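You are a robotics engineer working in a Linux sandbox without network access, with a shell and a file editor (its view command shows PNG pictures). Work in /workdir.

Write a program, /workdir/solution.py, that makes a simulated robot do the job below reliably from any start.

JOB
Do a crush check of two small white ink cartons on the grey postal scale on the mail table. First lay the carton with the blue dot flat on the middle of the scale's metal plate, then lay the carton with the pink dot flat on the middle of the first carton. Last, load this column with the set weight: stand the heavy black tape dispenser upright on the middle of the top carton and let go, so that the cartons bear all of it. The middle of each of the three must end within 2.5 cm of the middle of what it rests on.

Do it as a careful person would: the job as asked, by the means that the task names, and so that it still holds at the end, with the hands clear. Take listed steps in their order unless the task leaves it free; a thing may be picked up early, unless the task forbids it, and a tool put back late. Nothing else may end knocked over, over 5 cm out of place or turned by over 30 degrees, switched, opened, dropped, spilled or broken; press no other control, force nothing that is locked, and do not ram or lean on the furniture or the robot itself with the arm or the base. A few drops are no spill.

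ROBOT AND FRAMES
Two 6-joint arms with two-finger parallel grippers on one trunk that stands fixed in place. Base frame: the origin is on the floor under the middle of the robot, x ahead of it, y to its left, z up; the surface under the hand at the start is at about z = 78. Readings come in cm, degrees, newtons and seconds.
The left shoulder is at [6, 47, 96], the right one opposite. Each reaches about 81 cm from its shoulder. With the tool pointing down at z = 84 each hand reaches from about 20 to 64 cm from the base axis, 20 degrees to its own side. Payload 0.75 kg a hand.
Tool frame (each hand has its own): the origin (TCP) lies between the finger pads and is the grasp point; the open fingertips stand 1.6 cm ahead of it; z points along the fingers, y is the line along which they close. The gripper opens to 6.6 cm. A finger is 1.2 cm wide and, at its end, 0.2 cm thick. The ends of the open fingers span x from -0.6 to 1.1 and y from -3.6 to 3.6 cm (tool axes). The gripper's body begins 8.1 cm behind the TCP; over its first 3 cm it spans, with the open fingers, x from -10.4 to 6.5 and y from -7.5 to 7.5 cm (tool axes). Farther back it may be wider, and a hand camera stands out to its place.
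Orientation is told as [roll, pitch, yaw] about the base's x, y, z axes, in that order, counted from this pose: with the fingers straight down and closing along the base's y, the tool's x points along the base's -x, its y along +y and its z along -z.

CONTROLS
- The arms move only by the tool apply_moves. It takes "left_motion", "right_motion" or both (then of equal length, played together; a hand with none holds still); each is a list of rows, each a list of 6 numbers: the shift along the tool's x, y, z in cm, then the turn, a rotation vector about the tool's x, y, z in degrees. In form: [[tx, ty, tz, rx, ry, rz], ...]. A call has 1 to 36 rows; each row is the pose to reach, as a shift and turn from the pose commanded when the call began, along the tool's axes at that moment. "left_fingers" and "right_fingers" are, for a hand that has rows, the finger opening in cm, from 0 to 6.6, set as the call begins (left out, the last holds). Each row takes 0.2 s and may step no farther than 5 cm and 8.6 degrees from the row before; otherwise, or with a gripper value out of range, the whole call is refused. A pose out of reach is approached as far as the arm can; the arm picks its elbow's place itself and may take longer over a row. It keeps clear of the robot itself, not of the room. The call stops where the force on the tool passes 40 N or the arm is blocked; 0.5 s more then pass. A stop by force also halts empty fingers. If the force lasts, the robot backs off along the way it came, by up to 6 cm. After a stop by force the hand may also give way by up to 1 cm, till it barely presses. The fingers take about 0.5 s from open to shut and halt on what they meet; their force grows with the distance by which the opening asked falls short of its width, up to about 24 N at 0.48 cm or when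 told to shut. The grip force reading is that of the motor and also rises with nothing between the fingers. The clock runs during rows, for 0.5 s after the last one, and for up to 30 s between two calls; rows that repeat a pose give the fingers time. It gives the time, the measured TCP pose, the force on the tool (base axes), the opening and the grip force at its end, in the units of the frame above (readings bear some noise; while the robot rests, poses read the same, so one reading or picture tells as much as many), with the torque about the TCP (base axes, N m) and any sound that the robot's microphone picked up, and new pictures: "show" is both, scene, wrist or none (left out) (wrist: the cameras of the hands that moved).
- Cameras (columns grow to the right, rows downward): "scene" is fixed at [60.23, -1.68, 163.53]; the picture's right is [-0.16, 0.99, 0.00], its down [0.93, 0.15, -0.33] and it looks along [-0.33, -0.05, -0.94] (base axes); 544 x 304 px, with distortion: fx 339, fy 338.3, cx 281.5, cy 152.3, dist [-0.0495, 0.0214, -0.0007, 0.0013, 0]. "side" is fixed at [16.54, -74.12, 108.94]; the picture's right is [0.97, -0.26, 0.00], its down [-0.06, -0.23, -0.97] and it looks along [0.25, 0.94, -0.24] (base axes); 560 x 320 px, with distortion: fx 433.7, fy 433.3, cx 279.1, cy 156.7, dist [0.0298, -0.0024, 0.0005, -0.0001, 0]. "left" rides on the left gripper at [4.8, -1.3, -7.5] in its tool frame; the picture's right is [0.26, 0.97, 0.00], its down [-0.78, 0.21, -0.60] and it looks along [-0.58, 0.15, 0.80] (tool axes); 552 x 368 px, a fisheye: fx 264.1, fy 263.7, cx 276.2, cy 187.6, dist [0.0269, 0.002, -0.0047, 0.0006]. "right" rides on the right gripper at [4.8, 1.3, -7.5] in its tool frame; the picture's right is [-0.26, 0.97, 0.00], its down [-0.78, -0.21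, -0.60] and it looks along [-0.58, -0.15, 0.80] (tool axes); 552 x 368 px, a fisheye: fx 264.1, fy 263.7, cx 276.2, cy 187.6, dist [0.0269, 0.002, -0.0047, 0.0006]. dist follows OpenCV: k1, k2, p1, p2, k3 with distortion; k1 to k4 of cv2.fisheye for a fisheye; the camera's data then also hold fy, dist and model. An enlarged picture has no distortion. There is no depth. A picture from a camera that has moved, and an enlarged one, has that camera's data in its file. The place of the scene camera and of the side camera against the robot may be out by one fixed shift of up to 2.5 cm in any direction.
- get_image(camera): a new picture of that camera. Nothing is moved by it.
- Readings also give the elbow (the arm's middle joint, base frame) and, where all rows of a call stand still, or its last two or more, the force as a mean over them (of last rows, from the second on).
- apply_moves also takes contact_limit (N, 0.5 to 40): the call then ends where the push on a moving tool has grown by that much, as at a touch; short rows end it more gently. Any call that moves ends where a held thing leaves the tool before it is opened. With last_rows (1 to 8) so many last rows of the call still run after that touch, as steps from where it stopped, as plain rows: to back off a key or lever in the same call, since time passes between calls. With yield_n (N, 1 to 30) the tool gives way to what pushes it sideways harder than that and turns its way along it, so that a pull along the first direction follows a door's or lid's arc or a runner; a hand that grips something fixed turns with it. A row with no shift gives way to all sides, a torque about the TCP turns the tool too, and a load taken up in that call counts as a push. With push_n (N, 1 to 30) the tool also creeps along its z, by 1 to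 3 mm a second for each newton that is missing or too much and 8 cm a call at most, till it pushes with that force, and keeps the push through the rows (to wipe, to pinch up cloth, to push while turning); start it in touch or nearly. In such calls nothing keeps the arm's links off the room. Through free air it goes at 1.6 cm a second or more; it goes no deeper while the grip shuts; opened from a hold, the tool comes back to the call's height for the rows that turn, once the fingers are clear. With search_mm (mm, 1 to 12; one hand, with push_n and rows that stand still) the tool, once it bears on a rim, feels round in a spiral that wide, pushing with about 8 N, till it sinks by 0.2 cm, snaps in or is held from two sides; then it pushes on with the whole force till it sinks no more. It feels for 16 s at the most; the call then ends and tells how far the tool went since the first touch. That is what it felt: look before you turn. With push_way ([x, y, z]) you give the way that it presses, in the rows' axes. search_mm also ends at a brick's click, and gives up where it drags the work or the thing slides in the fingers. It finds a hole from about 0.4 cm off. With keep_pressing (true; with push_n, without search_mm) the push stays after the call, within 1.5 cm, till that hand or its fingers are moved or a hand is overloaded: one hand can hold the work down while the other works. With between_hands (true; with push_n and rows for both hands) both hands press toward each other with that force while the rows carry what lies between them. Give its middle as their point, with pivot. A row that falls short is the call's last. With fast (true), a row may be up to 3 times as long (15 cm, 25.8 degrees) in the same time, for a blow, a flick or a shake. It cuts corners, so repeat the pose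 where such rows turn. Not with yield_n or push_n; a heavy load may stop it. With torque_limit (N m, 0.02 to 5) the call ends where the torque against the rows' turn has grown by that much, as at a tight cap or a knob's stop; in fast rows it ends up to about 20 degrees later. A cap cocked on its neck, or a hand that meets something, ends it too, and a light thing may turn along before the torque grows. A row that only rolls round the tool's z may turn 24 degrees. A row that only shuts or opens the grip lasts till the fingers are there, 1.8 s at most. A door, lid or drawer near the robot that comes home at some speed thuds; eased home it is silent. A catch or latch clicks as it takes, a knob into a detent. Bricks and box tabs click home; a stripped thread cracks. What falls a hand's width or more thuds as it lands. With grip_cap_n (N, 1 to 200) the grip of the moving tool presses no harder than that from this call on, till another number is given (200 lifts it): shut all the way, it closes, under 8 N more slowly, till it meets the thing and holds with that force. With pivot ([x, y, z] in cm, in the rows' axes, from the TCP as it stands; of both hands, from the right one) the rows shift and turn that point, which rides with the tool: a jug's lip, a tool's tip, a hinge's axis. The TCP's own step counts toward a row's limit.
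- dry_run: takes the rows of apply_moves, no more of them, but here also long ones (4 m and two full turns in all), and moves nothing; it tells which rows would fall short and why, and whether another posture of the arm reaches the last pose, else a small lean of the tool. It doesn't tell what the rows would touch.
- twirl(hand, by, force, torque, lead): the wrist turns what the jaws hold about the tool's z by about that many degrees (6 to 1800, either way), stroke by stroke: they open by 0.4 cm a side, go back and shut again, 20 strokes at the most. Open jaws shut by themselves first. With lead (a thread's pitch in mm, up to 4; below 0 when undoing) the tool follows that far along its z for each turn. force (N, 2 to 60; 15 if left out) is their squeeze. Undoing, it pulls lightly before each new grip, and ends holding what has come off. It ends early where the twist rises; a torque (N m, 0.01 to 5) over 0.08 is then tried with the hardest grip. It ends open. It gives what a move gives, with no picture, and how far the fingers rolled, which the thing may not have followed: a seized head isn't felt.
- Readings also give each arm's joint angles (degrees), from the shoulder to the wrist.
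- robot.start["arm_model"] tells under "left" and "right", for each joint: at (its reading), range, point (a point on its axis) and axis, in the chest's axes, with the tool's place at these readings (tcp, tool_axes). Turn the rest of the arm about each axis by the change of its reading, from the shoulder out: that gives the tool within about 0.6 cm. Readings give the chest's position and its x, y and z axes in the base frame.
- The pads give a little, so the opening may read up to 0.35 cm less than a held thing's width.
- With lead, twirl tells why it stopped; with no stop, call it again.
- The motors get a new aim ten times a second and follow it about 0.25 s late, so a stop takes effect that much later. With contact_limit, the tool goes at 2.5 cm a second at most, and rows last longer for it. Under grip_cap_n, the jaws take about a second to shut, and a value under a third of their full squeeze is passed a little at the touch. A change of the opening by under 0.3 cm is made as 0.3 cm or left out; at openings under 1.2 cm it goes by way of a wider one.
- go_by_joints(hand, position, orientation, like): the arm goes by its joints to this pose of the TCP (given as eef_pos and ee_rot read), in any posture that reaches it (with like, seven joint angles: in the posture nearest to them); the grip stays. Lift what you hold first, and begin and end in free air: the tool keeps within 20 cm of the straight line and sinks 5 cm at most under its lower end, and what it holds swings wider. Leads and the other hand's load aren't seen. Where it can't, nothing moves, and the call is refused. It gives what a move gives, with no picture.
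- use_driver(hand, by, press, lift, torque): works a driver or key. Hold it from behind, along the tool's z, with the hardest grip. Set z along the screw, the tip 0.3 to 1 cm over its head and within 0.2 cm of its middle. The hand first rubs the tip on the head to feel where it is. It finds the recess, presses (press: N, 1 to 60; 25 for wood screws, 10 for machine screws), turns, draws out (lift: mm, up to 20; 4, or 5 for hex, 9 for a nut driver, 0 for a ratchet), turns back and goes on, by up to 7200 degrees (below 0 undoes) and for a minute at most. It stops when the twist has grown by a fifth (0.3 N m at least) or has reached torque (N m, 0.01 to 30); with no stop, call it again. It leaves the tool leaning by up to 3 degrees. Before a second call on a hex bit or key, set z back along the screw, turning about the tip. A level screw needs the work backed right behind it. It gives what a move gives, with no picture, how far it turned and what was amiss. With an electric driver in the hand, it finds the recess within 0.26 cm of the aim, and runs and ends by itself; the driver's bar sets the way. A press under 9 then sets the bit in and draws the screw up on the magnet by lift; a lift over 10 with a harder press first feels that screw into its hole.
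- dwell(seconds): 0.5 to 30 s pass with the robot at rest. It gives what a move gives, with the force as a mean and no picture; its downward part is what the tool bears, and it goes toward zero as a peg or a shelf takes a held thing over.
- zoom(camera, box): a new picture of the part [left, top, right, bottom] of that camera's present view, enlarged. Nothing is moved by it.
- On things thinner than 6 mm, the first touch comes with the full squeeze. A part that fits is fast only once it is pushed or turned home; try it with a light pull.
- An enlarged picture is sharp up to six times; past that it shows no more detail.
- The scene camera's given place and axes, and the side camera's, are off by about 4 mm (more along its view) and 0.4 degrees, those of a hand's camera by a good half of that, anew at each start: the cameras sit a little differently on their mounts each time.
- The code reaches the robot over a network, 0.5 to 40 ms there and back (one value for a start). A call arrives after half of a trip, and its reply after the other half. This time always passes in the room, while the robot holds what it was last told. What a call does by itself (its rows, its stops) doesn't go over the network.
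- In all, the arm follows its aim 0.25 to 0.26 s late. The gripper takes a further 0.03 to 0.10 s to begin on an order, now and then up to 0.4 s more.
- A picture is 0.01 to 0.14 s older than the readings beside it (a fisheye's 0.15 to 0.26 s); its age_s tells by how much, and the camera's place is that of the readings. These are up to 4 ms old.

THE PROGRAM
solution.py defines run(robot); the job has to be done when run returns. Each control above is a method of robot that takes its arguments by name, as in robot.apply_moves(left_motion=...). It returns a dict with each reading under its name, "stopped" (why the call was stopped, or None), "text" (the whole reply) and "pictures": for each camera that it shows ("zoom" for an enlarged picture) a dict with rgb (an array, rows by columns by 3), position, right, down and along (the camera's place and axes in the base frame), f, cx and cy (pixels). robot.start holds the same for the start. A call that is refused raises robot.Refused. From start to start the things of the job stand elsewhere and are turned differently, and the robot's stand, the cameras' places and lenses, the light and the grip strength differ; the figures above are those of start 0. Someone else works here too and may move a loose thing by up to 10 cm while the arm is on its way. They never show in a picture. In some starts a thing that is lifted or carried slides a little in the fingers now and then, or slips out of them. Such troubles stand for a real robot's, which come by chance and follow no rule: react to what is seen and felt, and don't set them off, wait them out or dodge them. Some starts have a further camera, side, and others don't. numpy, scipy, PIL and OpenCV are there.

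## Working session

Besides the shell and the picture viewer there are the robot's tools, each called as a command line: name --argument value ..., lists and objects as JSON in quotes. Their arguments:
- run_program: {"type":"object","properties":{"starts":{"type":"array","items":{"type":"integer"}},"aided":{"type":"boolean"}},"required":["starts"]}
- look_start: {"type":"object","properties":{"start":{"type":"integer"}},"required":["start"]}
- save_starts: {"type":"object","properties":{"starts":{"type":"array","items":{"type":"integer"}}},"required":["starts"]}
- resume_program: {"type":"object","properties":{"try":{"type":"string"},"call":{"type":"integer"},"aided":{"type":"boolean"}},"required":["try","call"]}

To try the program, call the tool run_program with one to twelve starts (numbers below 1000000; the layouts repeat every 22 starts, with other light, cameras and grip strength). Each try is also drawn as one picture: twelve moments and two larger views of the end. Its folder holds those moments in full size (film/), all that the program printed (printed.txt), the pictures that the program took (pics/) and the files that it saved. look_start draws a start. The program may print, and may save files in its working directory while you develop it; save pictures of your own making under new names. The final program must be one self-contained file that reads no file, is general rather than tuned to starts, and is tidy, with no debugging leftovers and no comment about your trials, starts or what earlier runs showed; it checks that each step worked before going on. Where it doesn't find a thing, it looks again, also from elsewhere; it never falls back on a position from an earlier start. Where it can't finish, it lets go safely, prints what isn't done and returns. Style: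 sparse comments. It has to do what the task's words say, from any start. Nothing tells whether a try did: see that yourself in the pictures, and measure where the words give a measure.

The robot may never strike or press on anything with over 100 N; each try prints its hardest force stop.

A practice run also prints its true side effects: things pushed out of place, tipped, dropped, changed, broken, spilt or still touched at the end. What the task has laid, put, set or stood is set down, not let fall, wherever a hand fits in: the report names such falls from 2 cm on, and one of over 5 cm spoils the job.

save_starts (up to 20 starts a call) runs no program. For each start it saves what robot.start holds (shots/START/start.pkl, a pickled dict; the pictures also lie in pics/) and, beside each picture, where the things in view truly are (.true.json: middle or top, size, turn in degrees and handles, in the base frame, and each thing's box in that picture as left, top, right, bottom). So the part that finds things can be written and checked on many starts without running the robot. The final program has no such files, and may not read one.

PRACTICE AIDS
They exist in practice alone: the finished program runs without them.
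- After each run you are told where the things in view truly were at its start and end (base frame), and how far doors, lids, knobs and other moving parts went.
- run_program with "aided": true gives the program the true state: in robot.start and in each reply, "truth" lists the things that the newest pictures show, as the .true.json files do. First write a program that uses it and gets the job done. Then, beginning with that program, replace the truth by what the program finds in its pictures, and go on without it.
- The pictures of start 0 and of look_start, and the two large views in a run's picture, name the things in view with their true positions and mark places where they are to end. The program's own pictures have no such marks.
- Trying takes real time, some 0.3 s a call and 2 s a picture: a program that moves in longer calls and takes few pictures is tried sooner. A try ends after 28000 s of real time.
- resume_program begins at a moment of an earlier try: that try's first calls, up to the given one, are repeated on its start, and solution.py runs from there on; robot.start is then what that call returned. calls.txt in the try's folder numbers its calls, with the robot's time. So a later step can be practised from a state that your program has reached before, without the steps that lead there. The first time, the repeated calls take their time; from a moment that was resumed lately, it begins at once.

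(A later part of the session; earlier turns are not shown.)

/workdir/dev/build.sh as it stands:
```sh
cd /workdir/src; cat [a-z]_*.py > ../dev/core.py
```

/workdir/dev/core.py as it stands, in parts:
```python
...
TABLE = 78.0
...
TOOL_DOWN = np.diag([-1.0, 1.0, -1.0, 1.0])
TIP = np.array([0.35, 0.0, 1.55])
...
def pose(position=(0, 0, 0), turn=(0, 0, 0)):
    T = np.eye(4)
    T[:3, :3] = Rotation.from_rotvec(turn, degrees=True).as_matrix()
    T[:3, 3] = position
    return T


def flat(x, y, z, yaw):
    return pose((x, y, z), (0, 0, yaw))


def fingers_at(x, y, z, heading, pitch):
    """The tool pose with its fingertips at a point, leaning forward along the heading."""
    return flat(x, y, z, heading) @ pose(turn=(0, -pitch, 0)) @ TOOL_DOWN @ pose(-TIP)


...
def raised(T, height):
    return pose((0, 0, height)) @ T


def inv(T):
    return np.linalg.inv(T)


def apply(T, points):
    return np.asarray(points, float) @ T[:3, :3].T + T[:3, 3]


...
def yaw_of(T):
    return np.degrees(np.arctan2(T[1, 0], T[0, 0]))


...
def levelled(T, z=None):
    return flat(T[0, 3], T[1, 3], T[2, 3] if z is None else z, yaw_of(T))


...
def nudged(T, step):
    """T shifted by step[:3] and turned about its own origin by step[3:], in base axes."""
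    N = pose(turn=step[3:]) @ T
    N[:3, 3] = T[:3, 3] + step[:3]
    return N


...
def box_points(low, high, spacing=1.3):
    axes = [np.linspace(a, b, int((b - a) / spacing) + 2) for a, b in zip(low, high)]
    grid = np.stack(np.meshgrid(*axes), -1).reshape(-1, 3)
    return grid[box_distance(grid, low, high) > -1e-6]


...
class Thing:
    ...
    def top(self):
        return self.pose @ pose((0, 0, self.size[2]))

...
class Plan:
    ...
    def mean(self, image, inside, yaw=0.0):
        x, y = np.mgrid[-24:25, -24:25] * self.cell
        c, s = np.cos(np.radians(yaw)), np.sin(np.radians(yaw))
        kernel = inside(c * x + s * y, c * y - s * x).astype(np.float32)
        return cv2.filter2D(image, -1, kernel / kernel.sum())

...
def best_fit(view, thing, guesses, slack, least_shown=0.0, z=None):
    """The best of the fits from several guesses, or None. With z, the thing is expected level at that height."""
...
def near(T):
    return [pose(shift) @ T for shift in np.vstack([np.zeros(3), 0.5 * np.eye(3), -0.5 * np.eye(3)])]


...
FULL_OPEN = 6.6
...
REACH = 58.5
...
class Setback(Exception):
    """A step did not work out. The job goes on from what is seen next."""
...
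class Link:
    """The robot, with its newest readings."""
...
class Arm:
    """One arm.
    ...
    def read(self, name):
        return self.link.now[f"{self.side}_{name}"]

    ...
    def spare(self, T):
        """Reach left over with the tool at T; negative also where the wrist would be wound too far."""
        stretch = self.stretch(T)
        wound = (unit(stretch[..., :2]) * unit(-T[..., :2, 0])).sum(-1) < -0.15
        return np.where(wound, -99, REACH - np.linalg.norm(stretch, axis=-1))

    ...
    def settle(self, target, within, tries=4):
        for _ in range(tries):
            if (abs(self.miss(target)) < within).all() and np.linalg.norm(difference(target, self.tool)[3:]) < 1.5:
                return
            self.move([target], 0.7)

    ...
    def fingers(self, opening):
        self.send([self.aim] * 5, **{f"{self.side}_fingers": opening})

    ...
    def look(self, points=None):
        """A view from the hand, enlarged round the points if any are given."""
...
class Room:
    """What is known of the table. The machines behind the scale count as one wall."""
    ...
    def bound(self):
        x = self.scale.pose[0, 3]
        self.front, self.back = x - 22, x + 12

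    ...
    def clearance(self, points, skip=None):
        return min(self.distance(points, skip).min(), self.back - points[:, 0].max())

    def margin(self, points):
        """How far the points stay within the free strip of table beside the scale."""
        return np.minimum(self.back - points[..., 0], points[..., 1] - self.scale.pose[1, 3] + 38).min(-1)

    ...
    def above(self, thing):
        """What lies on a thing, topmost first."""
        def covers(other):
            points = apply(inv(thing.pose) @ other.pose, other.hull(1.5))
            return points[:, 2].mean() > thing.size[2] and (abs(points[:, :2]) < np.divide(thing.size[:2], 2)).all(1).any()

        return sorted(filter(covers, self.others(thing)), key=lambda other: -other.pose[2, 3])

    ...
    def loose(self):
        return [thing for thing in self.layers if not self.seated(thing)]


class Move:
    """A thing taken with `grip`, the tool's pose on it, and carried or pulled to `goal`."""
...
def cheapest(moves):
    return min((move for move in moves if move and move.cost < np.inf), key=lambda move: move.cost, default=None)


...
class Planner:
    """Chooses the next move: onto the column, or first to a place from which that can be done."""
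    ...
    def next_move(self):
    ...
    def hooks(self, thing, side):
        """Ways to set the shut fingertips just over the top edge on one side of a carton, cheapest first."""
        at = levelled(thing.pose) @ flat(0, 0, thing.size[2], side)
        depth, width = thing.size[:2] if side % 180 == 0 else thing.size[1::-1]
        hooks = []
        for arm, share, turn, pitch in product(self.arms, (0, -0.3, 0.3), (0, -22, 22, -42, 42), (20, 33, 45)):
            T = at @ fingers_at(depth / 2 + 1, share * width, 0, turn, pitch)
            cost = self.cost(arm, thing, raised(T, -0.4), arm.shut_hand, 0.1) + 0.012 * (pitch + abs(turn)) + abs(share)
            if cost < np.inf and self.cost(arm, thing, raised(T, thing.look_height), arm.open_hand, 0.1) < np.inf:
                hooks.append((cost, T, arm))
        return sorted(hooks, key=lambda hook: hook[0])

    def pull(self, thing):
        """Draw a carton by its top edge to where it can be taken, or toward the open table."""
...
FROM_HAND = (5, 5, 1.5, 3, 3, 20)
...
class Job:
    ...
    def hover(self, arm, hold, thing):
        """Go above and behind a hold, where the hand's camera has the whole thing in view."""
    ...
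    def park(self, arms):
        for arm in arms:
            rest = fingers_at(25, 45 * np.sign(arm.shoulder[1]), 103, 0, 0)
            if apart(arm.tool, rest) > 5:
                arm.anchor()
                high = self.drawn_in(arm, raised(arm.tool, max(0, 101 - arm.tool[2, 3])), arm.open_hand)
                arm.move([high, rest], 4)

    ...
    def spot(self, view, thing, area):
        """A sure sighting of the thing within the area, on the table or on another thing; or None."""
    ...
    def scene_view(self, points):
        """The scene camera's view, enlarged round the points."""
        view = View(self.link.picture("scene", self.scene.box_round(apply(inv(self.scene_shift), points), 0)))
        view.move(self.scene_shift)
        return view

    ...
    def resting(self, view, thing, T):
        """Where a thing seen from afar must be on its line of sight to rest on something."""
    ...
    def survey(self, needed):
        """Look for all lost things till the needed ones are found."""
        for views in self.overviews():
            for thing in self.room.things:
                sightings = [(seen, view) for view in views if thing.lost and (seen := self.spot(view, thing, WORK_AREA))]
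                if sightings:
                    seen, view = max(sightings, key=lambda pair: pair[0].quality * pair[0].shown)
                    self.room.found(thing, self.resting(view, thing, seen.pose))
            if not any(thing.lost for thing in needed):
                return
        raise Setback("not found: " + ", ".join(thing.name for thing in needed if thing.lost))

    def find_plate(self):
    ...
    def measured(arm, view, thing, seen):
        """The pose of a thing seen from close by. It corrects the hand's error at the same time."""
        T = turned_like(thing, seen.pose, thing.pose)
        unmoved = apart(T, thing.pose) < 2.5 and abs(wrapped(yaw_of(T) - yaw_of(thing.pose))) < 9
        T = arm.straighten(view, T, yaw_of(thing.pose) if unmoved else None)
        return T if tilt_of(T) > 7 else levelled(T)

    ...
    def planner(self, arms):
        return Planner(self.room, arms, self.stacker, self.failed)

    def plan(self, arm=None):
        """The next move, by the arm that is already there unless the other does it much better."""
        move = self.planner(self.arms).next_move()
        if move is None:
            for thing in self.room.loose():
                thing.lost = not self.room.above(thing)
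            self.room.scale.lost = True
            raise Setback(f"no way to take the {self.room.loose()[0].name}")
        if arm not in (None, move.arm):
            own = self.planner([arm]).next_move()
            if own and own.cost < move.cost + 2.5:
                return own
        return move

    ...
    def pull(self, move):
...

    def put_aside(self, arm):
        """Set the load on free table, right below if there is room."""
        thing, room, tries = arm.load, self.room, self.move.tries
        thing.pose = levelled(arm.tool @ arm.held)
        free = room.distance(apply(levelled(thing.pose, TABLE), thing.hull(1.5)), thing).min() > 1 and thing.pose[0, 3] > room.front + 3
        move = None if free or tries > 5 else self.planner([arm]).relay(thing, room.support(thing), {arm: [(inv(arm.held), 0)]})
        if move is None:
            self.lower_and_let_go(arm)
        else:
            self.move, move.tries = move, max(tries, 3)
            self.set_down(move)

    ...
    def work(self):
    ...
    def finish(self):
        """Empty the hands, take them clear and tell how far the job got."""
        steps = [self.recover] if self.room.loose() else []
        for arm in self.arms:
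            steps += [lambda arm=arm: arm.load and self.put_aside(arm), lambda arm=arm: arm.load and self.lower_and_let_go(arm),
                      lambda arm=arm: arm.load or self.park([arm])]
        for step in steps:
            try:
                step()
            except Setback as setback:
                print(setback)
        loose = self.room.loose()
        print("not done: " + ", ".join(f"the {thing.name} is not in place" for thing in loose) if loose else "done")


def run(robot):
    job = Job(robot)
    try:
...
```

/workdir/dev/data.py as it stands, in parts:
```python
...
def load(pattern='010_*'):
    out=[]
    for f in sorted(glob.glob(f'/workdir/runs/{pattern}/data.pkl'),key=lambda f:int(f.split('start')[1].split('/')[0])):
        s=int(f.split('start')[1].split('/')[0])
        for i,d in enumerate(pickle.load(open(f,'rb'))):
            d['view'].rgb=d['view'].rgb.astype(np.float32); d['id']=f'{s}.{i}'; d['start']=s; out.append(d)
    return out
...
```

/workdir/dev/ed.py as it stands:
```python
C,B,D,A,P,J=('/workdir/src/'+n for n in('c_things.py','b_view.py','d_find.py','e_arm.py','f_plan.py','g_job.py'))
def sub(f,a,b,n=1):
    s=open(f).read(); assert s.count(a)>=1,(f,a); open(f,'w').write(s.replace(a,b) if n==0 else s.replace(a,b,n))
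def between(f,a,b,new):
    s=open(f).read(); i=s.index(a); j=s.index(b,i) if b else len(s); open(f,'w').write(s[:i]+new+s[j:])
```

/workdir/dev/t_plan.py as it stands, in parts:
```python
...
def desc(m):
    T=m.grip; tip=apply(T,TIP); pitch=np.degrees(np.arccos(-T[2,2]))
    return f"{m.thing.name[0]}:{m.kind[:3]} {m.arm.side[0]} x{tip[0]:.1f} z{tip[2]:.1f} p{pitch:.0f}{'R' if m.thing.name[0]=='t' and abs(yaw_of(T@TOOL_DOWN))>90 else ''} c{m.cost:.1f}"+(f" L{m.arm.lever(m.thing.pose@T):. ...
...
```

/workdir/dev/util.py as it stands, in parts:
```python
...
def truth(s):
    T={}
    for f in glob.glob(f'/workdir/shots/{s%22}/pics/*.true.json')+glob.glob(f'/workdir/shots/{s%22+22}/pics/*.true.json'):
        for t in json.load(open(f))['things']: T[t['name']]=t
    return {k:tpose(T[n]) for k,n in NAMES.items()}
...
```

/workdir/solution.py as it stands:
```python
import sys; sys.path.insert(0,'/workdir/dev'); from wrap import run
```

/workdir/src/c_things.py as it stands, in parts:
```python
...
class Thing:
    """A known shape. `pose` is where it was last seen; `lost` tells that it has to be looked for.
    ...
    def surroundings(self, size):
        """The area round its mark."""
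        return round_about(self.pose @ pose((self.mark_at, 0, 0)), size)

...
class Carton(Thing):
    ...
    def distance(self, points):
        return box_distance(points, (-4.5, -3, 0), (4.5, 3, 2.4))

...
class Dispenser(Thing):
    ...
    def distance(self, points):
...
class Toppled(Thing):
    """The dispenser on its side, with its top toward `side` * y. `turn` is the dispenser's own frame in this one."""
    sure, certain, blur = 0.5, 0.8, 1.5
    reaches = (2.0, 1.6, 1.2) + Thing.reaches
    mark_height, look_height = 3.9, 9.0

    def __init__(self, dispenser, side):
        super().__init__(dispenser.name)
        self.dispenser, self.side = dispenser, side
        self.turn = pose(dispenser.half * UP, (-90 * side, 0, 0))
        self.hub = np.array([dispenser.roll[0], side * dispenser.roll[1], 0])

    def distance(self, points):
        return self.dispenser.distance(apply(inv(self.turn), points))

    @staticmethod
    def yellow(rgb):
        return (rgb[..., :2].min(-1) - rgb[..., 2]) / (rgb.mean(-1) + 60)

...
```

```bash
cd /workdir/runs; cat 007_start21/printed.txt | cut -c1-150 | sed -n 5,40p; for d in $(ls -d 01[4-9]*_start* 02[0-6]*); do if grep -q "exp3" $d/solution.py 2>/dev/null; then echo "== $d"; cat $d/printed.txt | cut -c1-160; fi; done
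```

```text
  down 0.85 0.65 3.6
  down 0.50 0.36 5.1
  down 0.15 0.32 7.7
  down -0.20 0.30 7.2
  drag [-0.   -0.86  0.34] [-14.7, 18.0, 8.5]
  drag [-1.11 -2.75  0.33] [-15.3, 19.3, 9.6]
  drag [-1.77 -4.08  0.34] [-13.8, 21.3, 8.1]
  see pink [-0.35 -0.3  -0.06  0.13  0.72 -1.4 ] q 0.73 0.97 mount [-0.01 -0.04 -0.02] 0.95
{'centre': [53.1, -1.6, 79.2], 'yaw': 89.0, 'tilt': 0, 'foot_top_z': [78.0, 80.4]}
  see pink [ 0.04  0.09 -0.07  2.21 -3.68  0.74] q 0.77 1.00 mount [-0.01 -0.04 -0.02] 0.95
  down 0.85 0.89 3.6
  down 0.50 0.49 5.0
  down 0.15 0.50 7.4
  drag [-1.93 -0.33  0.52] [19.0, -20.5, -6.5]
  drag [-4.52 -0.1   0.51] [16.1, -19.0, -4.4]
  drag [-6.84 -0.    0.53] [14.2, -17.2, -3.3]
  see pink [ 1.33 -0.13  0.07  0.49 -0.74  0.72] q 0.73 1.00 mount [-0.01 -0.04 -0.02] 0.95
{'centre': [47.3, -1.5, 79.2], 'yaw': 90.0, 'tilt': 0, 'foot_top_z': [78.0, 80.4]}
[[-0.03 -3.09 -0.71 -0.2  -0.13  0.09]
 [ 0.25 -0.18 -0.42 -0.04 -0.06  0.19]]
== 015_start1
['truth', 'pictures', 'arm_model']
t196.8 [36.74, -21.35, 80.42] F[2.1, 0.5, -14.1] o5.78 g33.1 None (2, [78.0, 85.4])
t198.4 [36.52, -21.5, 82.37] F[0.4, -0.6, -7.3] o5.8 g33.1 None (0, [78.0, 85.2])
t199.5 [36.39, -21.69, 83.83] F[-1.1, -1.5, -17.5] o5.8 g32.9 None (1, [79.4, 86.8])
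t200.7 [36.37, -21.69, 85.84] F[0.3, -1.3, -16.8] o5.8 g32.9 None (1, [81.4, 88.8])
== 016_start1
['truth', 'pictures', 'arm_model']
t196.4 [37.15, -20.98, 80.34] F[3.0, -1.0, -7.8] o5.78 g33.1 None (1, [78.0, 85.3])
t197.1 [36.69, -21.33, 80.42] F[2.1, 0.4, -14.7] o5.78 g33.2 None (2, [78.0, 85.4])
t197.8 [36.57, -21.49, 81.44] F[-2.2, -2.1, -10.2] o5.96 g0.3 None (0, [78.0, 85.2])
t199.1 [36.26, -21.6, 81.98] F[-1.3, -1.7, -16.4] o5.8 g33.0 None (1, [78.4, 85.9])
t199.8 [36.26, -21.6, 82.88] F[-1.8, -1.6, -17.3] o5.8 g33.0 None (1, [79.3, 86.8])
t200.6 [36.21, -21.67, 83.83] F[-1.0, -0.4, -17.0] o5.8 g33.1 None (1, [80.3, 87.7])
t201.8 [36.38, -21.55, 85.18] F[-2.2, -3.3, 1.7] o1.72 g32.7 stopped in row 1 (right hand): the held thing left the tool; the commanded pose is now the measured
t202.5 [36.1, -21.84, 85.16] F[-1.6, -1.2, -4.7] o1.72 g33.2 None (2, [78.0, 85.4])
t203.2 [35.85, -22.09, 85.4] F[-1.5, -1.3, -17.6] o1.7 g33.0 None (3, [78.1, 85.8])
t204.8 [35.88, -22.05, 85.48] F[0.9, 1.2, -16.0] o1.7 g33.0 None (3, [78.2, 85.8])
t206.3 [35.92, -22.03, 85.52] F[1.6, 1.1, -16.8] o1.7 g33.3 None (3, [78.3, 85.9])
== 017_start2
t83.9 [56.31, 0.9, 82.1] F[-6.4, -3.7, 10.6] None ([56.4, 2.4, 79.2], 90.0, 0)
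time: 83.9
left_eef_pos: [25.02, 45.08, 105.01]
left_ee_rot: [-0.8, 1.4, 3.6]
left_ft_force: [5.7, -0.7, 0.5]
left_mean force: [4.71, -1.08, 0.08]
left_moment: [-0.05, -0.07, 0.07]
left_opening: 6.6
left_grip_force: 0.0
left_joint angles: [4.7, -31.2, 0.0, 120.8, 1.0, 91.7, 8.2]
left_elbow: [-4.4, 4
t86.0 [52.78, -0.9, 82.11] F[17.5, 13.8, 8.2] None ([54.0, 0.9, 79.2], 90.0, 0)
t88.2 [48.8, -2.55, 82.07] F[11.2, 11.6, 9.6] None ([52.0, -0.1, 79.2], 90.0, 0)
t90.6 [45.04, -4.24, 82.14] F[4.4, 8.2, 3.6] None ([48.3, -1.6, 79.5], 91.0, 4)
time: 90.6
left_eef_pos: [25.0, 45.09, 105.03]
left_ee_rot: [-0.8, 1.4, 3.6]
left_ft_force: [4.0, -0.7, -0.4]
left_moment: [0.0, -0.02, 0.02]
left_opening: 6.6
left_grip_force: 0.1
left_joint angles: [4.7, -31.2, 0.0, 120.8, 1.0, 91.7, 8.2]
left_elbow: [-4.39, 47.79, 124.7]
right_eef_pos: [45.04, -4
t91.9 [43.66, -4.42, 82.11] F[7.0, 12.8, -6.0] None ([47.0, -1.9, 81.5], 91.0, 34)
== 018_start2
t83.9 [56.47, 0.82, 82.11] F[1.5, -0.4, 12.8] None ([56.4, 2.4, 79.2], 90.0, 0)
t86.0 [54.72, 0.22, 82.07] F[15.4, 12.4, 12.8] None ([56.4, 2.4, 79.2], 90.0, 0)
t88.2 [52.74, -0.62, 82.06] F[13.3, 11.1, 13.8] None ([56.4, 2.4, 79.2], 90.0, 0)
t90.3 [50.9, -1.92, 79.77] F[20.7, 17.7, 4.9] None ([56.5, 2.4, 79.2], 90.0, 0)
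t91.6 [49.58, -2.9, 79.76] F[18.2, 18.1, 7.1] None ([56.5, 2.4, 79.2], 90.0, 0)
t92.8 [47.94, -3.78, 79.72] F[12.6, 15.5, 4.8] None ([56.5, 2.4, 79.2], 90.0, 0)
```

```bash
cd /workdir/dev; nproc; cat > t_plan2.py <<'E'
from util import *
import t_plan,time,sys
from multiprocessing import Pool
def solve(G,rng,noise):
    link=Link(t_plan.R); arms=[Arm(link,'left'),Arm(link,'right')]; room=Room()
    for a in arms: a.error=np.r_[0,0,0,rng.normal(0,2,3)]
    off=np.r_[rng.normal(0,.7,2),0]
    for th,k in zip(room.things,('scale','blue','pink','disp')):
        th.pose=nudged(G[k],np.r_[off+np.r_[rng.normal(0,noise,2),rng.normal(0,.15)],0,0,rng.normal(0,.7)]); th.lost=False
    room.bound(); P=Planner(room,arms,arms[0],[]); out=[]
    for _ in range(12):
        if not room.loose(): return True,out
        m=P.next_move()
        if m is None: return False,out+[room.loose()[0].name+' STUCK']
        out.append(t_plan.desc(m)); m.thing.pose=m.goal
    return False,out+['LOOP']
def one(a):
    s,k=a
    return s,k,solve(truth(s),np.random.default_rng(1000*s+k),.3)
if __name__=='__main__':
    L=[int(a) for a in sys.argv[2:]] or range(22); N=int(sys.argv[1])
    with Pool(4) as p: R=p.map(one,[(s,k) for s in L for k in range(N)],1)
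    for s in L:
        rs=[r for r in R if r[0]==s]; bad=[r for r in rs if not r[2][0]]
        G=truth(s)
        print(s,f'{len(bad)}/{N}','moves',np.mean([len(r[2][1]) for r in rs]).round(1),'pulls',np.mean([sum(':pul' in o for o in r[2][1]) for r in rs]).round(1), 'pink',(G['pink']-G['scale'])[:2,3], (' | '.join(o[:9] for o in bad[0][2][1][:-1])+' '+bad[0][2][1][-1]+f' k{bad[0][1]}') if bad else '')
E
time OMP_NUM_THREADS=1 OPENBLAS_NUM_THREADS=1 python3 t_plan2.py 8
```

```text
2
0 0/8 moves 5.1 pulls 0.1 pink [-15. -16.] 
1 0/8 moves 5.0 pulls 0.0 pink [ -3.1 -16.9] 
2 3/8 moves 4.6 pulls 1.1 pink [  5.2 -14.8] b:sta l x pink carton STUCK k0
3 0/8 moves 5.0 pulls 1.0 pink [ -1.6 -14.9] 
4 0/8 moves 4.1 pulls 0.0 pink [  0.6 -21.4] 
5 0/8 moves 5.0 pulls 0.0 pink [  4.4 -16.9] 
6 0/8 moves 5.9 pulls 0.9 pink [ -8.  -15.2] 
7 0/8 moves 4.2 pulls 0.2 pink [ -3.3 -18.8] 
8 0/8 moves 6.2 pulls 0.2 pink [  4.6 -32.2] 
9 0/8 moves 5.5 pulls 0.5 pink [  5.4 -28.6] 
10 0/8 moves 5.0 pulls 1.0 pink [  2.6 -14.7] 
11 0/8 moves 5.6 pulls 0.6 pink [ -0.1 -16.1] 
12 0/8 moves 4.5 pulls 0.5 pink [ -4.6 -15.8] 
13 1/8 moves 4.5 pulls 0.6 pink [  5.5 -16. ] b:sta l x | t:rel r x pink carton STUCK k1
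14 2/8 moves 6.1 pulls 1.8 pink [  7.9 -15.6] b:pul l x | b:sta l x pink carton STUCK k0
15 0/8 moves 6.0 pulls 0.0 pink [ -0.5 -21.3] 
16 0/8 moves 6.0 pulls 0.0 pink [  5.9 -31.3] 
17 0/8 moves 6.0 pulls 0.0 pink [  7.3 -29.4] 
18 0/8 moves 5.0 pulls 0.0 pink [  6.3 -31.7] 
19 0/8 moves 6.0 pulls 0.0 pink [  4.5 -18.2] 
20 0/8 moves 5.4 pulls 0.2 pink [ -3.2 -16.5] 
21 1/8 moves 5.0 pulls 1.0 pink [  4.2 -14.3] b:sta l x | t:rel r x pink carton STUCK k2
real	6m50.847s
user	13m18.677s
sys	0m7.791s
```

```bash
cd /workdir/dev; cat > /tmp/h.py <<'E'
from util import *
import t_plan
def setup(s,k,noise=.3):
    G=truth(s); rng=np.random.default_rng(1000*s+k)
    link=Link(t_plan.R); arms=[Arm(link,'left'),Arm(link,'right')]; room=Room()
    for a in arms: a.error=np.r_[0,0,0,rng.normal(0,2,3)]
    off=np.r_[rng.normal(0,.7,2),0]
    for th,k in zip(room.things,('scale','blue','pink','disp')):
        th.pose=nudged(G[k],np.r_[off+np.r_[rng.normal(0,noise,2),rng.normal(0,.15)],0,0,rng.normal(0,.7)]); th.lost=False
    room.bound(); room.layers[0].pose=room.scale.top()
    return room,arms,Planner(room,arms,arms[0],[])
if __name__=='__main__':
  for s,k in ((2,0),(13,1),(14,0),(21,2)):
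    room,arms,P=setup(s,k); th=room.layers[1]
    print(s,'pink',th.pose[:3,3],'scale',room.scale.pose[:3,3],'disp',room.layers[2].pose[:2,3],[a.error[3:] for a in arms])
    for side in (0,90,180,270):
        print('  side',side,[(round(c,1),a.side[0]) for c,T,a in P.hooks(th,side)[:6]])
    for side in (0,90):
      at = levelled(th.pose) @ flat(0, 0, 2.4, side); depth, width = th.size[:2] if side % 180 == 0 else th.size[1::-1]
      for arm in arms:
        rows=[]
        for share,turn,pitch in product((0,-.3,.3),(0,-22,22,-42,42),(20,33,45)):
            T=at@fingers_at(depth/2+1,share*width,0,turn,pitch)
            rows.append((min(arm.spare(raised(T,3))/3,room.clearance(apply(raised(T,-.4),arm.shut_hand),th),room.clearance(apply(raised(T,3),arm.open_hand),th)),share,turn,pitch,float(arm.spare(raised(T,3))),room.clearance(apply(raised(T,-.4),arm.shut_hand),th),room.clearance(apply(raised(T,3),arm.open_hand),th)))
        for r in sorted(rows,reverse=True)[:2]: print('    ',side,arm.side,np.round(r[1:],2))
E
PYTHONPATH=/workdir/dev:$PYTHONPATH python3 /tmp/h.py
```

```text
2 pink [57.65  2.1  78.24] scale [52.15 16.48 78.17] disp [ 40.74 -20.39] [array([ 2.69,  1.73, -0.36]), array([ 0.11, -0.57, -0.49])]
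  side 0 []
  side 90 []
  side 180 []
  side 270 [(np.float64(1.5), 'l'), (np.float64(1.9), 'l'), (np.float64(2.2), 'l'), (np.float64(2.9), 'l'), (np.float64(3.0), 'l')]
     0 left [ 0.3   0.   45.   -1.14  0.03  0.34]
     0 left [ -0.3  -22.    45.    -0.49  -0.52  -0.65]
     0 right [-0.3  22.   45.   -1.75 -0.5  -0.61]
     0 right [ 0.   22.   45.   -3.01 -0.51 -0.62]
     90 left [  0.3  -42.    20.    -4.92  -0.11   0.9 ]
     90 left [  0.3  -42.    33.    -5.26  -0.07   0.8 ]
     90 right [  0.3  -42.    45.     1.02  -0.01   0.72]
     90 right [  0.3  -22.    45.    -0.2   -0.02   0.72]
13 pink [57.81  7.56 77.99] scale [51.71 23.21 78.11] disp [47.58 -5.23] [array([ 2.08, -1.63,  4.39]), array([-0.03, -1.93, -0.63])]
  side 0 []
  side 90 []
  side 180 []
  side 270 [(np.float64(1.0), 'l'), (np.float64(1.0), 'l'), (np.float64(1.1), 'l'), (np.float64(1.2), 'l'), (np.float64(1.3), 'l'), (np.float64(1.8), 'l')]
     0 left [-0.3   0.   45.    0.08 -0.24 -0.24]
     0 left [ 0.    0.   45.    1.28 -0.25 -0.25]
     0 right [-0.3  22.   45.   -5.95 -1.12 -1.24]
     0 right [-0.3  42.   45.   -4.85 -1.74 -2.21]
     90 left [  0.3  -42.    45.    -1.2    1.32   0.52]
     90 left [  0.3  -42.    33.    -1.3    1.06   0.61]
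     90 right [  0.3  -42.    45.    -3.35   1.32   0.52]
     90 right [  0.3  -22.    45.    -4.32   1.31   0.83]
14 pink [59.37  3.07 77.95] scale [51.34 18.13 78.2 ] disp [ 43.07 -12.04] [array([-1.33, -2.22,  0.76]), array([-0.52, -0.55,  0.95])]
  side 0 []
  side 90 []
  side 180 []
  side 270 [(np.float64(1.9), 'l'), (np.float64(2.5), 'l')]
     0 left [ 0.3   0.   45.   -2.98 -2.17 -2.17]
     0 left [ 0.    0.   45.   -4.24 -2.18 -2.18]
     0 right [-0.3   0.   45.   -6.95 -2.2  -2.2 ]
     0 right [ 0.    0.   45.   -8.28 -2.18 -2.18]
     90 left [  0.3  -42.    20.    -7.18  -0.01  -0.01]
     90 left [  0.3  -42.    33.    -7.18   0.5    0.48]
     90 right [  0.3  -42.    45.    -0.67   0.76   0.4 ]
     90 right [  0.3  -22.    45.    -1.87   0.75   0.42]
21 pink [56.97  2.47 78.29] scale [53.03 16.61 78.04] disp [ 45.29 -10.3 ] [array([ 1.39,  0.3 , -2.4 ]), array([1.69, 0.24, 1.5 ])]
  side 0 []
  side 90 []
  side 180 []
  side 270 [(np.float64(1.4), 'l'), (np.float64(2.0), 'l'), (np.float64(2.2), 'l'), (np.float64(2.5), 'l'), (np.float64(2.9), 'l')]
     0 left [  0.   -22.    45.     0.83  -0.04   0.87]
     0 left [ -0.3  -22.    45.    -0.38   1.03   0.9 ]
     0 right [-0.3  42.   45.   -0.68  0.47  0.01]
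     0 right [-0.3  22.   45.   -1.86  1.1   0.99]
     90 left [  0.3  -42.    20.    -5.01  -0.4    1.08]
     90 left [  0.3  -42.    33.    -5.39  -0.32   0.98]
     90 right [  0.3  -22.    45.     0.12  -0.23   0.9 ]
     90 right [  0.3  -42.    45.     0.98  -0.23   0.9 ]
```

```bash
cd /workdir/dev; cat > /tmp/e.py <<'E'
from ed import *
sub(P,'''        for arm, share, turn, pitch in product(self.arms, (0, -0.3, 0.3), (0, -22, 22, -42, 42), (20, 33, 45)):
            T = at @ fingers_at(depth / 2 + 1, share * width, 0, turn, pitch)
            cost = self.cost(arm, thing, raised(T, -0.4), arm.shut_hand, 0.1) + 0.012 * (pitch + abs(turn)) + abs(share)
''','''        for arm, beyond, share, turn, pitch in product(self.arms, (1, 0.6), (0, -0.3, 0.3, -0.42, 0.42),
                                                       (0, -22, 22, -42, 42), (20, 33, 45, 51)):
            T = at @ fingers_at(depth / 2 + beyond, share * width, 0, turn, pitch)
            cost = self.cost(arm, thing, raised(T, -0.4), arm.shut_hand, 0.1) + 3 * (1 - beyond) + 6 * share ** 2
            cost += 0.012 * (pitch + abs(turn)) + 0.1 * max(0, pitch - 45)
''')
sub(J,'''            for thing in self.room.loose():
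                thing.lost = not self.room.above(thing)
            self.room.scale.lost = True
            raise Setback(f"no way to take the {self.room.loose()[0].name}")
''','''            loose = self.room.loose()
            for thing in loose:
                thing.lost = not self.room.above(thing)
            self.room.scale.lost = True
            raise Setback(f"no way to take the {loose[0].name}")
''')
E
PYTHONPATH=/workdir/dev:$PYTHONPATH python3 /tmp/e.py; sh build.sh; cat > /tmp/h2.py <<'E'
from h import *
import time
from multiprocessing import Pool
def one(a):
    s,k=a; room,arms,P=setup(s,k); t=time.time(); m=P.pull(room.layers[1]) 
    if m is None: return f'{s} {k} NONE {time.time()-t:.1f}s'
    tip=apply(m.grip,TIP)
    return f"{s} {k} {m.arm.side[0]} tip{tip[:2]} p{np.degrees(np.arccos(-m.grip[2,2])):.0f} h{yaw_of(m.grip@TOOL_DOWN):.0f} d{REACH-m.arm.spare(m.thing.pose@m.grip):.1f} c{m.cost:.1f} by{(m.goal-m.thing.pose)[:2,3]} {time.time()-t:.1f}s"
with Pool(2) as p:
    for r in p.map(one,[(s,k) for s in (2,13,14,21) for k in range(10)]): print(r)
E
OMP_NUM_THREADS=1 PYTHONPATH=/tmp:/workdir/dev:$PYTHONPATH python3 /tmp/h2.py
```

```text
2 0 r tip[-2.7  3.6] p45 h48 d57.1 c13.3 by[-2.02 -3.45] 0.3s
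2 1 r tip[5.1 0. ] p51 h22 d56.3 c6.1 by[-5.66 -3.19] 0.6s
2 2 r tip[-2.7  3.6] p45 h48 d56.5 c12.9 by[-2.02 -3.45] 0.3s
2 3 r tip[ 5.1  -2.52] p51 h22 d58.0 c10.7 by[-5.65 -3.22] 0.4s
2 4 l tip[ 5.1 -1.8] p51 h-22 d56.8 c7.2 by[-5.61 -3.28] 0.6s
2 5 l tip[5.5 1.8] p51 h0 d57.5 c6.1 by[-5.62 -3.27] 0.6s
2 6 l tip[ 5.1 -1.8] p51 h-22 d58.3 c13.3 by[-5.66 -3.2 ] 0.4s
2 7 r tip[-2.7  4. ] p45 h48 d57.1 c11.2 by[-1.99 -3.47] 0.3s
2 8 r tip[-2.7  4. ] p45 h48 d56.7 c10.5 by[-2.04 -3.44] 0.3s
2 9 l tip[ 5.1 -0. ] p51 h-0 d58.3 c8.3 by[-5.7  -3.13] 0.5s
13 0 l tip[ 5.5 -0. ] p51 h0 d57.0 c3.7 by[-2.81 -1.64] 0.8s
13 1 l tip[ 5.1 -0. ] p51 h-0 d55.6 c5.2 by[-2.82 -1.62] 0.5s
13 2 l tip[ 5.5 -0. ] p45 h-0 d55.9 c2.7 by[-5.61 -3.28] 1.1s
13 3 l tip[5.5 1.8] p51 h0 d56.6 c4.4 by[-2.79 -1.67] 0.6s
13 4 l tip[5.5 0. ] p51 h-0 d56.5 c4.4 by[-2.81 -1.64] 0.8s
13 5 l tip[ 5.5 -0. ] p51 h0 d57.3 c4.1 by[-5.67 -3.17] 0.5s
13 6 l tip[5.5 1.8] p45 h0 d57.4 c4.1 by[-2.85 -1.56] 0.8s
13 7 l tip[5.5 1.8] p45 h-0 d56.5 c3.1 by[-6.5  -0.07] 0.9s
13 8 l tip[5.5 1.8] p51 h-0 d56.2 c4.7 by[-2.84 -1.59] 0.7s
13 9 l tip[5.5 1.8] p45 h-0 d57.0 c3.7 by[-2.79 -1.66] 0.7s
14 0 r tip[-3.78  4.  ] p51 h48 d56.8 c14.6 by[-1.98 -3.48] 0.2s
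14 1 r tip[-2.7  4. ] p51 h48 d56.6 c14.1 by[-1.98 -3.48] 0.2s
14 2 r tip[-2.7  4. ] p51 h48 d56.3 c11.8 by[-1.94 -3.5 ] 0.3s
14 3 r tip[-3.78  4.  ] p51 h48 d57.1 c14.5 by[-1.98 -3.47] 0.2s
14 4 r tip[-2.7  4. ] p45 h48 d57.0 c9.7 by[-2.03 -3.45] 0.3s
14 5 r tip[-2.7  4. ] p51 h48 d56.1 c11.1 by[-2.05 -3.43] 0.3s
14 6 r tip[-2.7  4. ] p45 h48 d56.8 c9.8 by[-1.99 -3.47] 0.3s
14 7 r tip[-2.7  4. ] p45 h48 d57.4 c12.6 by[-1.99 -3.47] 0.3s
14 8 r tip[-2.7  4. ] p51 h48 d56.3 c13.6 by[-1.99 -3.47] 0.2s
14 9 r tip[-3.78  4.  ] p45 h48 d56.9 c12.5 by[-2.   -3.47] 0.2s
21 0 l tip[ 5.5 -1.8] p51 h-22 d57.5 c10.8 by[-5.65 -3.22] 0.3s
21 1 l tip[ 5.5 -1.8] p45 h-22 d57.5 c5.3 by[-5.57 -3.36] 0.6s
21 2 l tip[ 5.5 -1.8] p51 h-22 d57.5 c7.6 by[-5.68 -3.17] 0.5s
21 3 l tip[5.5 0. ] p51 h0 d57.3 c4.2 by[-5.65 -3.21] 0.5s
21 4 l tip[ 5.5 -0. ] p51 h0 d57.4 c4.7 by[-5.59 -3.31] 0.6s
21 5 l tip[ 5.5 -1.8] p45 h-22 d57.5 c6.1 by[-5.63 -3.25] 0.5s
21 6 l tip[ 5.5 -1.8] p51 h-22 d56.9 c5.9 by[-5.67 -3.18] 0.5s
21 7 l tip[5.5 0. ] p45 h-22 d57.4 c7.2 by[-5.67 -3.18] 0.6s
21 8 l tip[5.5 1.8] p45 h0 d57.4 c5.4 by[-5.56 -3.36] 0.7s
21 9 l tip[5.5 0. ] p51 h0 d57.1 c3.8 by[-5.66 -3.19] 0.6s
```

```bash
cd /workdir/dev; cat > /tmp/e.py <<'E'
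from ed import *
sub(C,'''    """The dispenser on its side, with its top toward `side` * y. `turn` is the dispenser's own frame in this one."""
    sure, certain, blur = 0.5, 0.8, 1.5
    reaches = (2.0, 1.6, 1.2) + Thing.reaches
    mark_height, look_height = 3.9, 9.0
''','''    """The dispenser on its side, with its top toward `side` * y. `turn` is the dispenser's own frame in this one.

    A push along `arc` tips it back onto its base, to `standing`.
    """
    sure, certain, blur = 0.5, 0.8, 1.5
    reaches = (2.0, 1.6, 1.2) + Thing.reaches
    mark_height, look_height = 3.9, 4.0
''')
sub(C,'''        self.hub = np.array([dispenser.roll[0], side * dispenser.roll[1], 0])
''','''        self.hub = np.array([dispenser.roll[0], side * dispenser.roll[1], 0])
        self.standing = pose((0, -side * dispenser.half, 0))
        self.arc = [pose((1.5, side * y, z)) for y, z in
                    ((5, 4.6), (3.5, 4.6), (2, 5.5), (0.4, 5.9), (-1.4, 5.9), (-2.5, 6.5), (-3.5, 8))]
        self.leans = [(fingers_at(0, 0, 0, turn - 90 * side, 25 * (abs(turn) < 70)), 0.02 * abs(turn))
                      for turn in range(-180, 180, 30)]
        self.holds = [(fingers_at(1.5, 1.7 * side, 4.3, heading, pitch), 0) for heading, pitch in product((0, 180), (5, 25))]
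''')
s=open(P).read().rstrip('\n')
open(P,'w').write(s+'''

    def righting(self, thing, lying):
        """Tip a toppled dispenser upright, or first slide it to where that can be done."""
        room, at, hull = self.room, lying.pose, thing.hull(2.5)

        def options(kind, grips, way, goal):
            for arm, (grip, cost) in product(self.arms, grips):
                hand = arm.shut_hand if kind == "tip" else arm.open_hand
                yield Move(kind, arm, thing, grip, goal, cost + max(self.cost(arm, thing, T @ grip, hand, 0.2) for T in way))

        def free(T, least):
            points = apply(T, hull)
            return min(room.distance(points, thing).min(), room.margin(points)) > least and points[:, 0].mean() > room.front + 3

        least = min(0.5, room.distance(apply(thing.pose, hull), thing).min() - 0.1)
        moves = []
        for length, heading in [(0, 0), *product((4, 8), range(0, 360, 30))]:
            goal = pose(length * flat(0, 0, 0, heading)[:3, 0]) @ at
            tip = free(goal @ lying.standing, 0.8) and cheapest(options("tip", lying.leans, goal @ lying.arc, goal))
            if tip and length == 0:
                return tip
            if tip and free(goal @ lying.turn, least) and free(goal @ lying.standing, 2):
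                for move in options("slide", lying.holds, between(at, goal, (0, 0.5, 1)), goal):
                    move.cost += tip.cost + 0.1 * length
                    moves.append(move)
        return cheapest(moves)

''')
sub(J,'''        raise Setback("not found: " + ", ".join(thing.name for thing in needed if thing.lost))
''','''        missing = [thing for thing in needed if thing.lost]
        if missing[-1].fell and isinstance(missing[-1], Dispenser):
            self.stand_up(missing[-1])
        raise Setback("not found: " + ", ".join(thing.name for thing in missing))
''')
sub(J,'''    def put_aside(self, arm):''','''    def stand_up(self, thing):
        """If a fallen dispenser lies on its side, make one move toward standing it up."""
        self.park(self.arms)
        x0, x1, y0, y1 = area = thing.surroundings(22)
        view = self.scene_view(box_points((x0, y0, TABLE), (x1, y1, TABLE), 99))
        sightings = [(seen, lying) for lying in (Toppled(thing, 1), Toppled(thing, -1)) if (seen := self.spot(view, lying, area))]
        if not sightings:
            return
        seen, lying = max(sightings, key=lambda pair: pair[0].quality)
        lying.pose = self.resting(view, thing, seen.pose)
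        thing.pose = lying.pose @ lying.turn
        move = self.planner(self.arms).righting(thing, lying)
        if move is None:
            raise Setback(f"no way to stand the {thing.name} up")
        print(f"{move.kind}: {thing.name}, {move.arm.side} hand")
        arm, tips = move.arm, move.kind == "tip"
        way = lying.arc if tips else [np.eye(4), raised(inv(lying.pose) @ move.goal, 0.3)]
        self.hover(arm, lying.pose @ way[0] @ move.grip, lying)
        view = arm.look()
        seen = best_fit(view, lying, near(lying.pose), FROM_HAND)
        if seen and seen.quality > lying.sure:
            start, *rest = self.measured(arm, view, lying, seen) @ way @ move.grip
            arm.move([raised(start, 4)], 1.5)
            arm.fingers(0 if tips else FULL_OPEN)
            arm.settle(raised(start, 2.2), (0.3, 0.3, 0.3))
            arm.move([start], 0.6)
            arm.fingers(0)
            arm.move(rest, 0.4, learn=False)
            thing.pose = move.goal @ lying.standing
        raise Setback(f"the {thing.name} lay on its side")

    def put_aside(self, arm):''')
E
PYTHONPATH=/workdir/dev:$PYTHONPATH python3 /tmp/e.py; sh build.sh; cat build.sh; cat override_swing.py; cat > override.py <<'E'
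def _exp(robot):
    for c in ('scene','left','right'):
        if c not in robot.start['pictures']: robot.start['pictures'][c]=robot.get_image(camera=c)['pictures'][c]
    job=Job(robot); JOB[0]=job
    r=[x for x in pickle.load(open('/workdir/runs/031_start115/views.pkl','rb')) if x['n']==128][0]
    for t in job.room.things: t.pose,t.lost=r['poses'][t.name],False
    d=job.room.layers[2]; d.lost=d.fell=True
    job.room.bound(); job.plate=job.room.scale.pose; job.stacker=job.arms[0]
    job.arms[1].error=np.r_[0,0,0,-0.6,0.2,3.85]
    try: job.work()
    finally: job.finish()
core.run=_exp
E
```

```text
cd /workdir/src; cat [a-z]_*.py > ../dev/core.py
_init=Job.__init__
def _resumed(job,robot):
    for c in ('scene','left','right'):
        if c not in robot.start['pictures']: robot.start['pictures'][c]=robot.get_image(camera=c)['pictures'][c]
    _init(job,robot); JOB[0]=job
    r=pickle.load(open('/workdir/runs/030_start115/views.pkl','rb')); r=[x for x in r if x['n']==20][0]
    for t in job.room.things: t.pose,t.lost=r['poses'][t.name],False
    job.room.bound(); arm=job.arms[0]; job.stacker=arm; job.plate=job.room.scale.pose=flat(51.2,12.2,77.5,0)
    job.scene_shift=pose((0.4,1.9,0))
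    arm.error=np.array([0,0,0,-1.8,1.04,.74]); arm.load=job.room.layers[0]; arm.held=r['held']
    job.move=Move('stack',arm,arm.load,inv(arm.held),flat(51.9,12.2,82.3,-37),0)
    arm.anchor()
    arm.move([raised(arm.tool,3)],1)
Job.__init__=_resumed
Room.loose=lambda self:[t for t in self.layers[:1] if not self.seated(t)]
```

resume_program --try "runs/031_start115" --call 133 --aided true

```text
start 115: the program ran to its end; ended at 565 s after 142 calls; force stops 0; side effects: none; picture: runs/038_start115/film.png
truly, at the start (base frame, cm): cyan ink box middle [36.8, -3.2, 79.2], turned 90.0 degrees; postal scale pan top [51.0, 12.0, 82.4], turned -90.0 degrees; magenta ink box middle [55.4, -4.9, 79.2], turned 90.0 degrees; tape dispenser middle [43.2, -19.1, 81.6], turned -180.0 degrees; disc duplicator check button middle [64.7, -22.3, 95.5], slid to -0.0 (shut 0.0, open 0.2); blunt pencil middle [52.0, -35.2, 78.4], turned -93.0 degrees; disc duplicator copy button middle [64.7, -19.0, 95.5], slid to -0.0 (shut 0.0, open 0.2); blunt pencil middle [55.0, -35.2, 78.4], turned -84.0 degrees; disc duplicator power switch middle [69.0, -22.0, 98.5], turned to -7.0 degrees (shut -7.0, open 7.0); postal scale unit switch middle [38.8, 5.0, 81.5], turned to -7.0 degrees (shut -7.0, open 7.0); postal scale tare button middle [38.8, 17.2, 81.3], slid to -0.0 (shut 0.0, open 0.2); postal scale power button middle [38.8, 19.8, 81.3], slid to -0.0 (shut 0.0, open 0.2); duplicator master tray middle [70.7, -16.0, 87.3], slid to 0.0 (shut 0.0, open 14.5); scale pan middle [51.0, 12.0, 82.1], slid to 0.05 (shut -0.1, open 0.7); postal scale middle [48.0, 12.0, 79.5], turned -90.0 degrees; duplicator copy tray middle [70.7, -16.0, 80.5], slid to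 0.0 (shut 0.0, open 14.5)
truly, at the end (base frame, cm): cyan ink box middle [51.7, 11.6, 83.4], turned 55.0 degrees; postal scale pan top [51.0, 12.0, 82.2], turned -90.0 degrees; magenta ink box middle [51.5, 11.7, 85.8], turned 55.0 degrees; tape dispenser middle [51.9, 12.6, 90.6], turned 144.0 degrees; coaster with transfer middle [40.0, -61.0, 78.2], turned -85.0 degrees; postal scale power button middle [38.8, 19.8, 81.3], slid to -0.0 (shut 0.0, open 0.2); postal scale tare button middle [38.8, 17.2, 81.3], slid to -0.0 (shut 0.0, open 0.2); blunt pencil middle [52.0, -35.2, 78.4], turned -93.0 degrees; coaster heat press power switch middle [55.5, -54.0, 80.1], turned to -7.0 degrees (shut -7.0, open 7.0); coaster with transfer middle [40.0, -72.0, 78.2], turned -80.0 degrees; blunt pencil middle [55.0, -35.2, 78.4], turned -84.0 degrees
truly, parts that move: disc duplicator check button slides from 0 (shut) to 2 (open) mm: -0 at the start, -0 to -0 on the way, -0 at the end; disc duplicator copy button slides from 0 (shut) to 2 (open) mm: -0 at the start, -0 to -0 on the way, -0 at the end; disc duplicator power switch turns from -7 (shut) to 7 (open) degrees: -7 at the start, -7 to -7 on the way, -7 at the end; postal scale unit switch turns from -7 (shut) to 7 (open) degrees: -7 at the start, -7 to -7 on the way, -7 at the end; postal scale tare button slides from 0 (shut) to 2 (open) mm: -0 at the start, -0 to -0 on the way, -0 at the end; postal scale power button slides from 0 (shut) to 2 (open) mm: -0 at the start, -0 to -0 on the way, -0 at the end; duplicator master tray slides from 0 (shut) to 145 (open) mm: 0 at the start, 0 to 0 on the way, 0 at the end; scale pan slides from -1 (shut) to 7 (open) mm: 0.5 at the start, 0.5 to 2.7 on the way,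 2.3 at the end
tip: tape dispenser, right hand
the tape dispenser lay on its side
stack: tape dispenser, left hand
the pink carton has been moved
relay: tape dispenser, right hand
stack: tape dispenser, left hand
done
```

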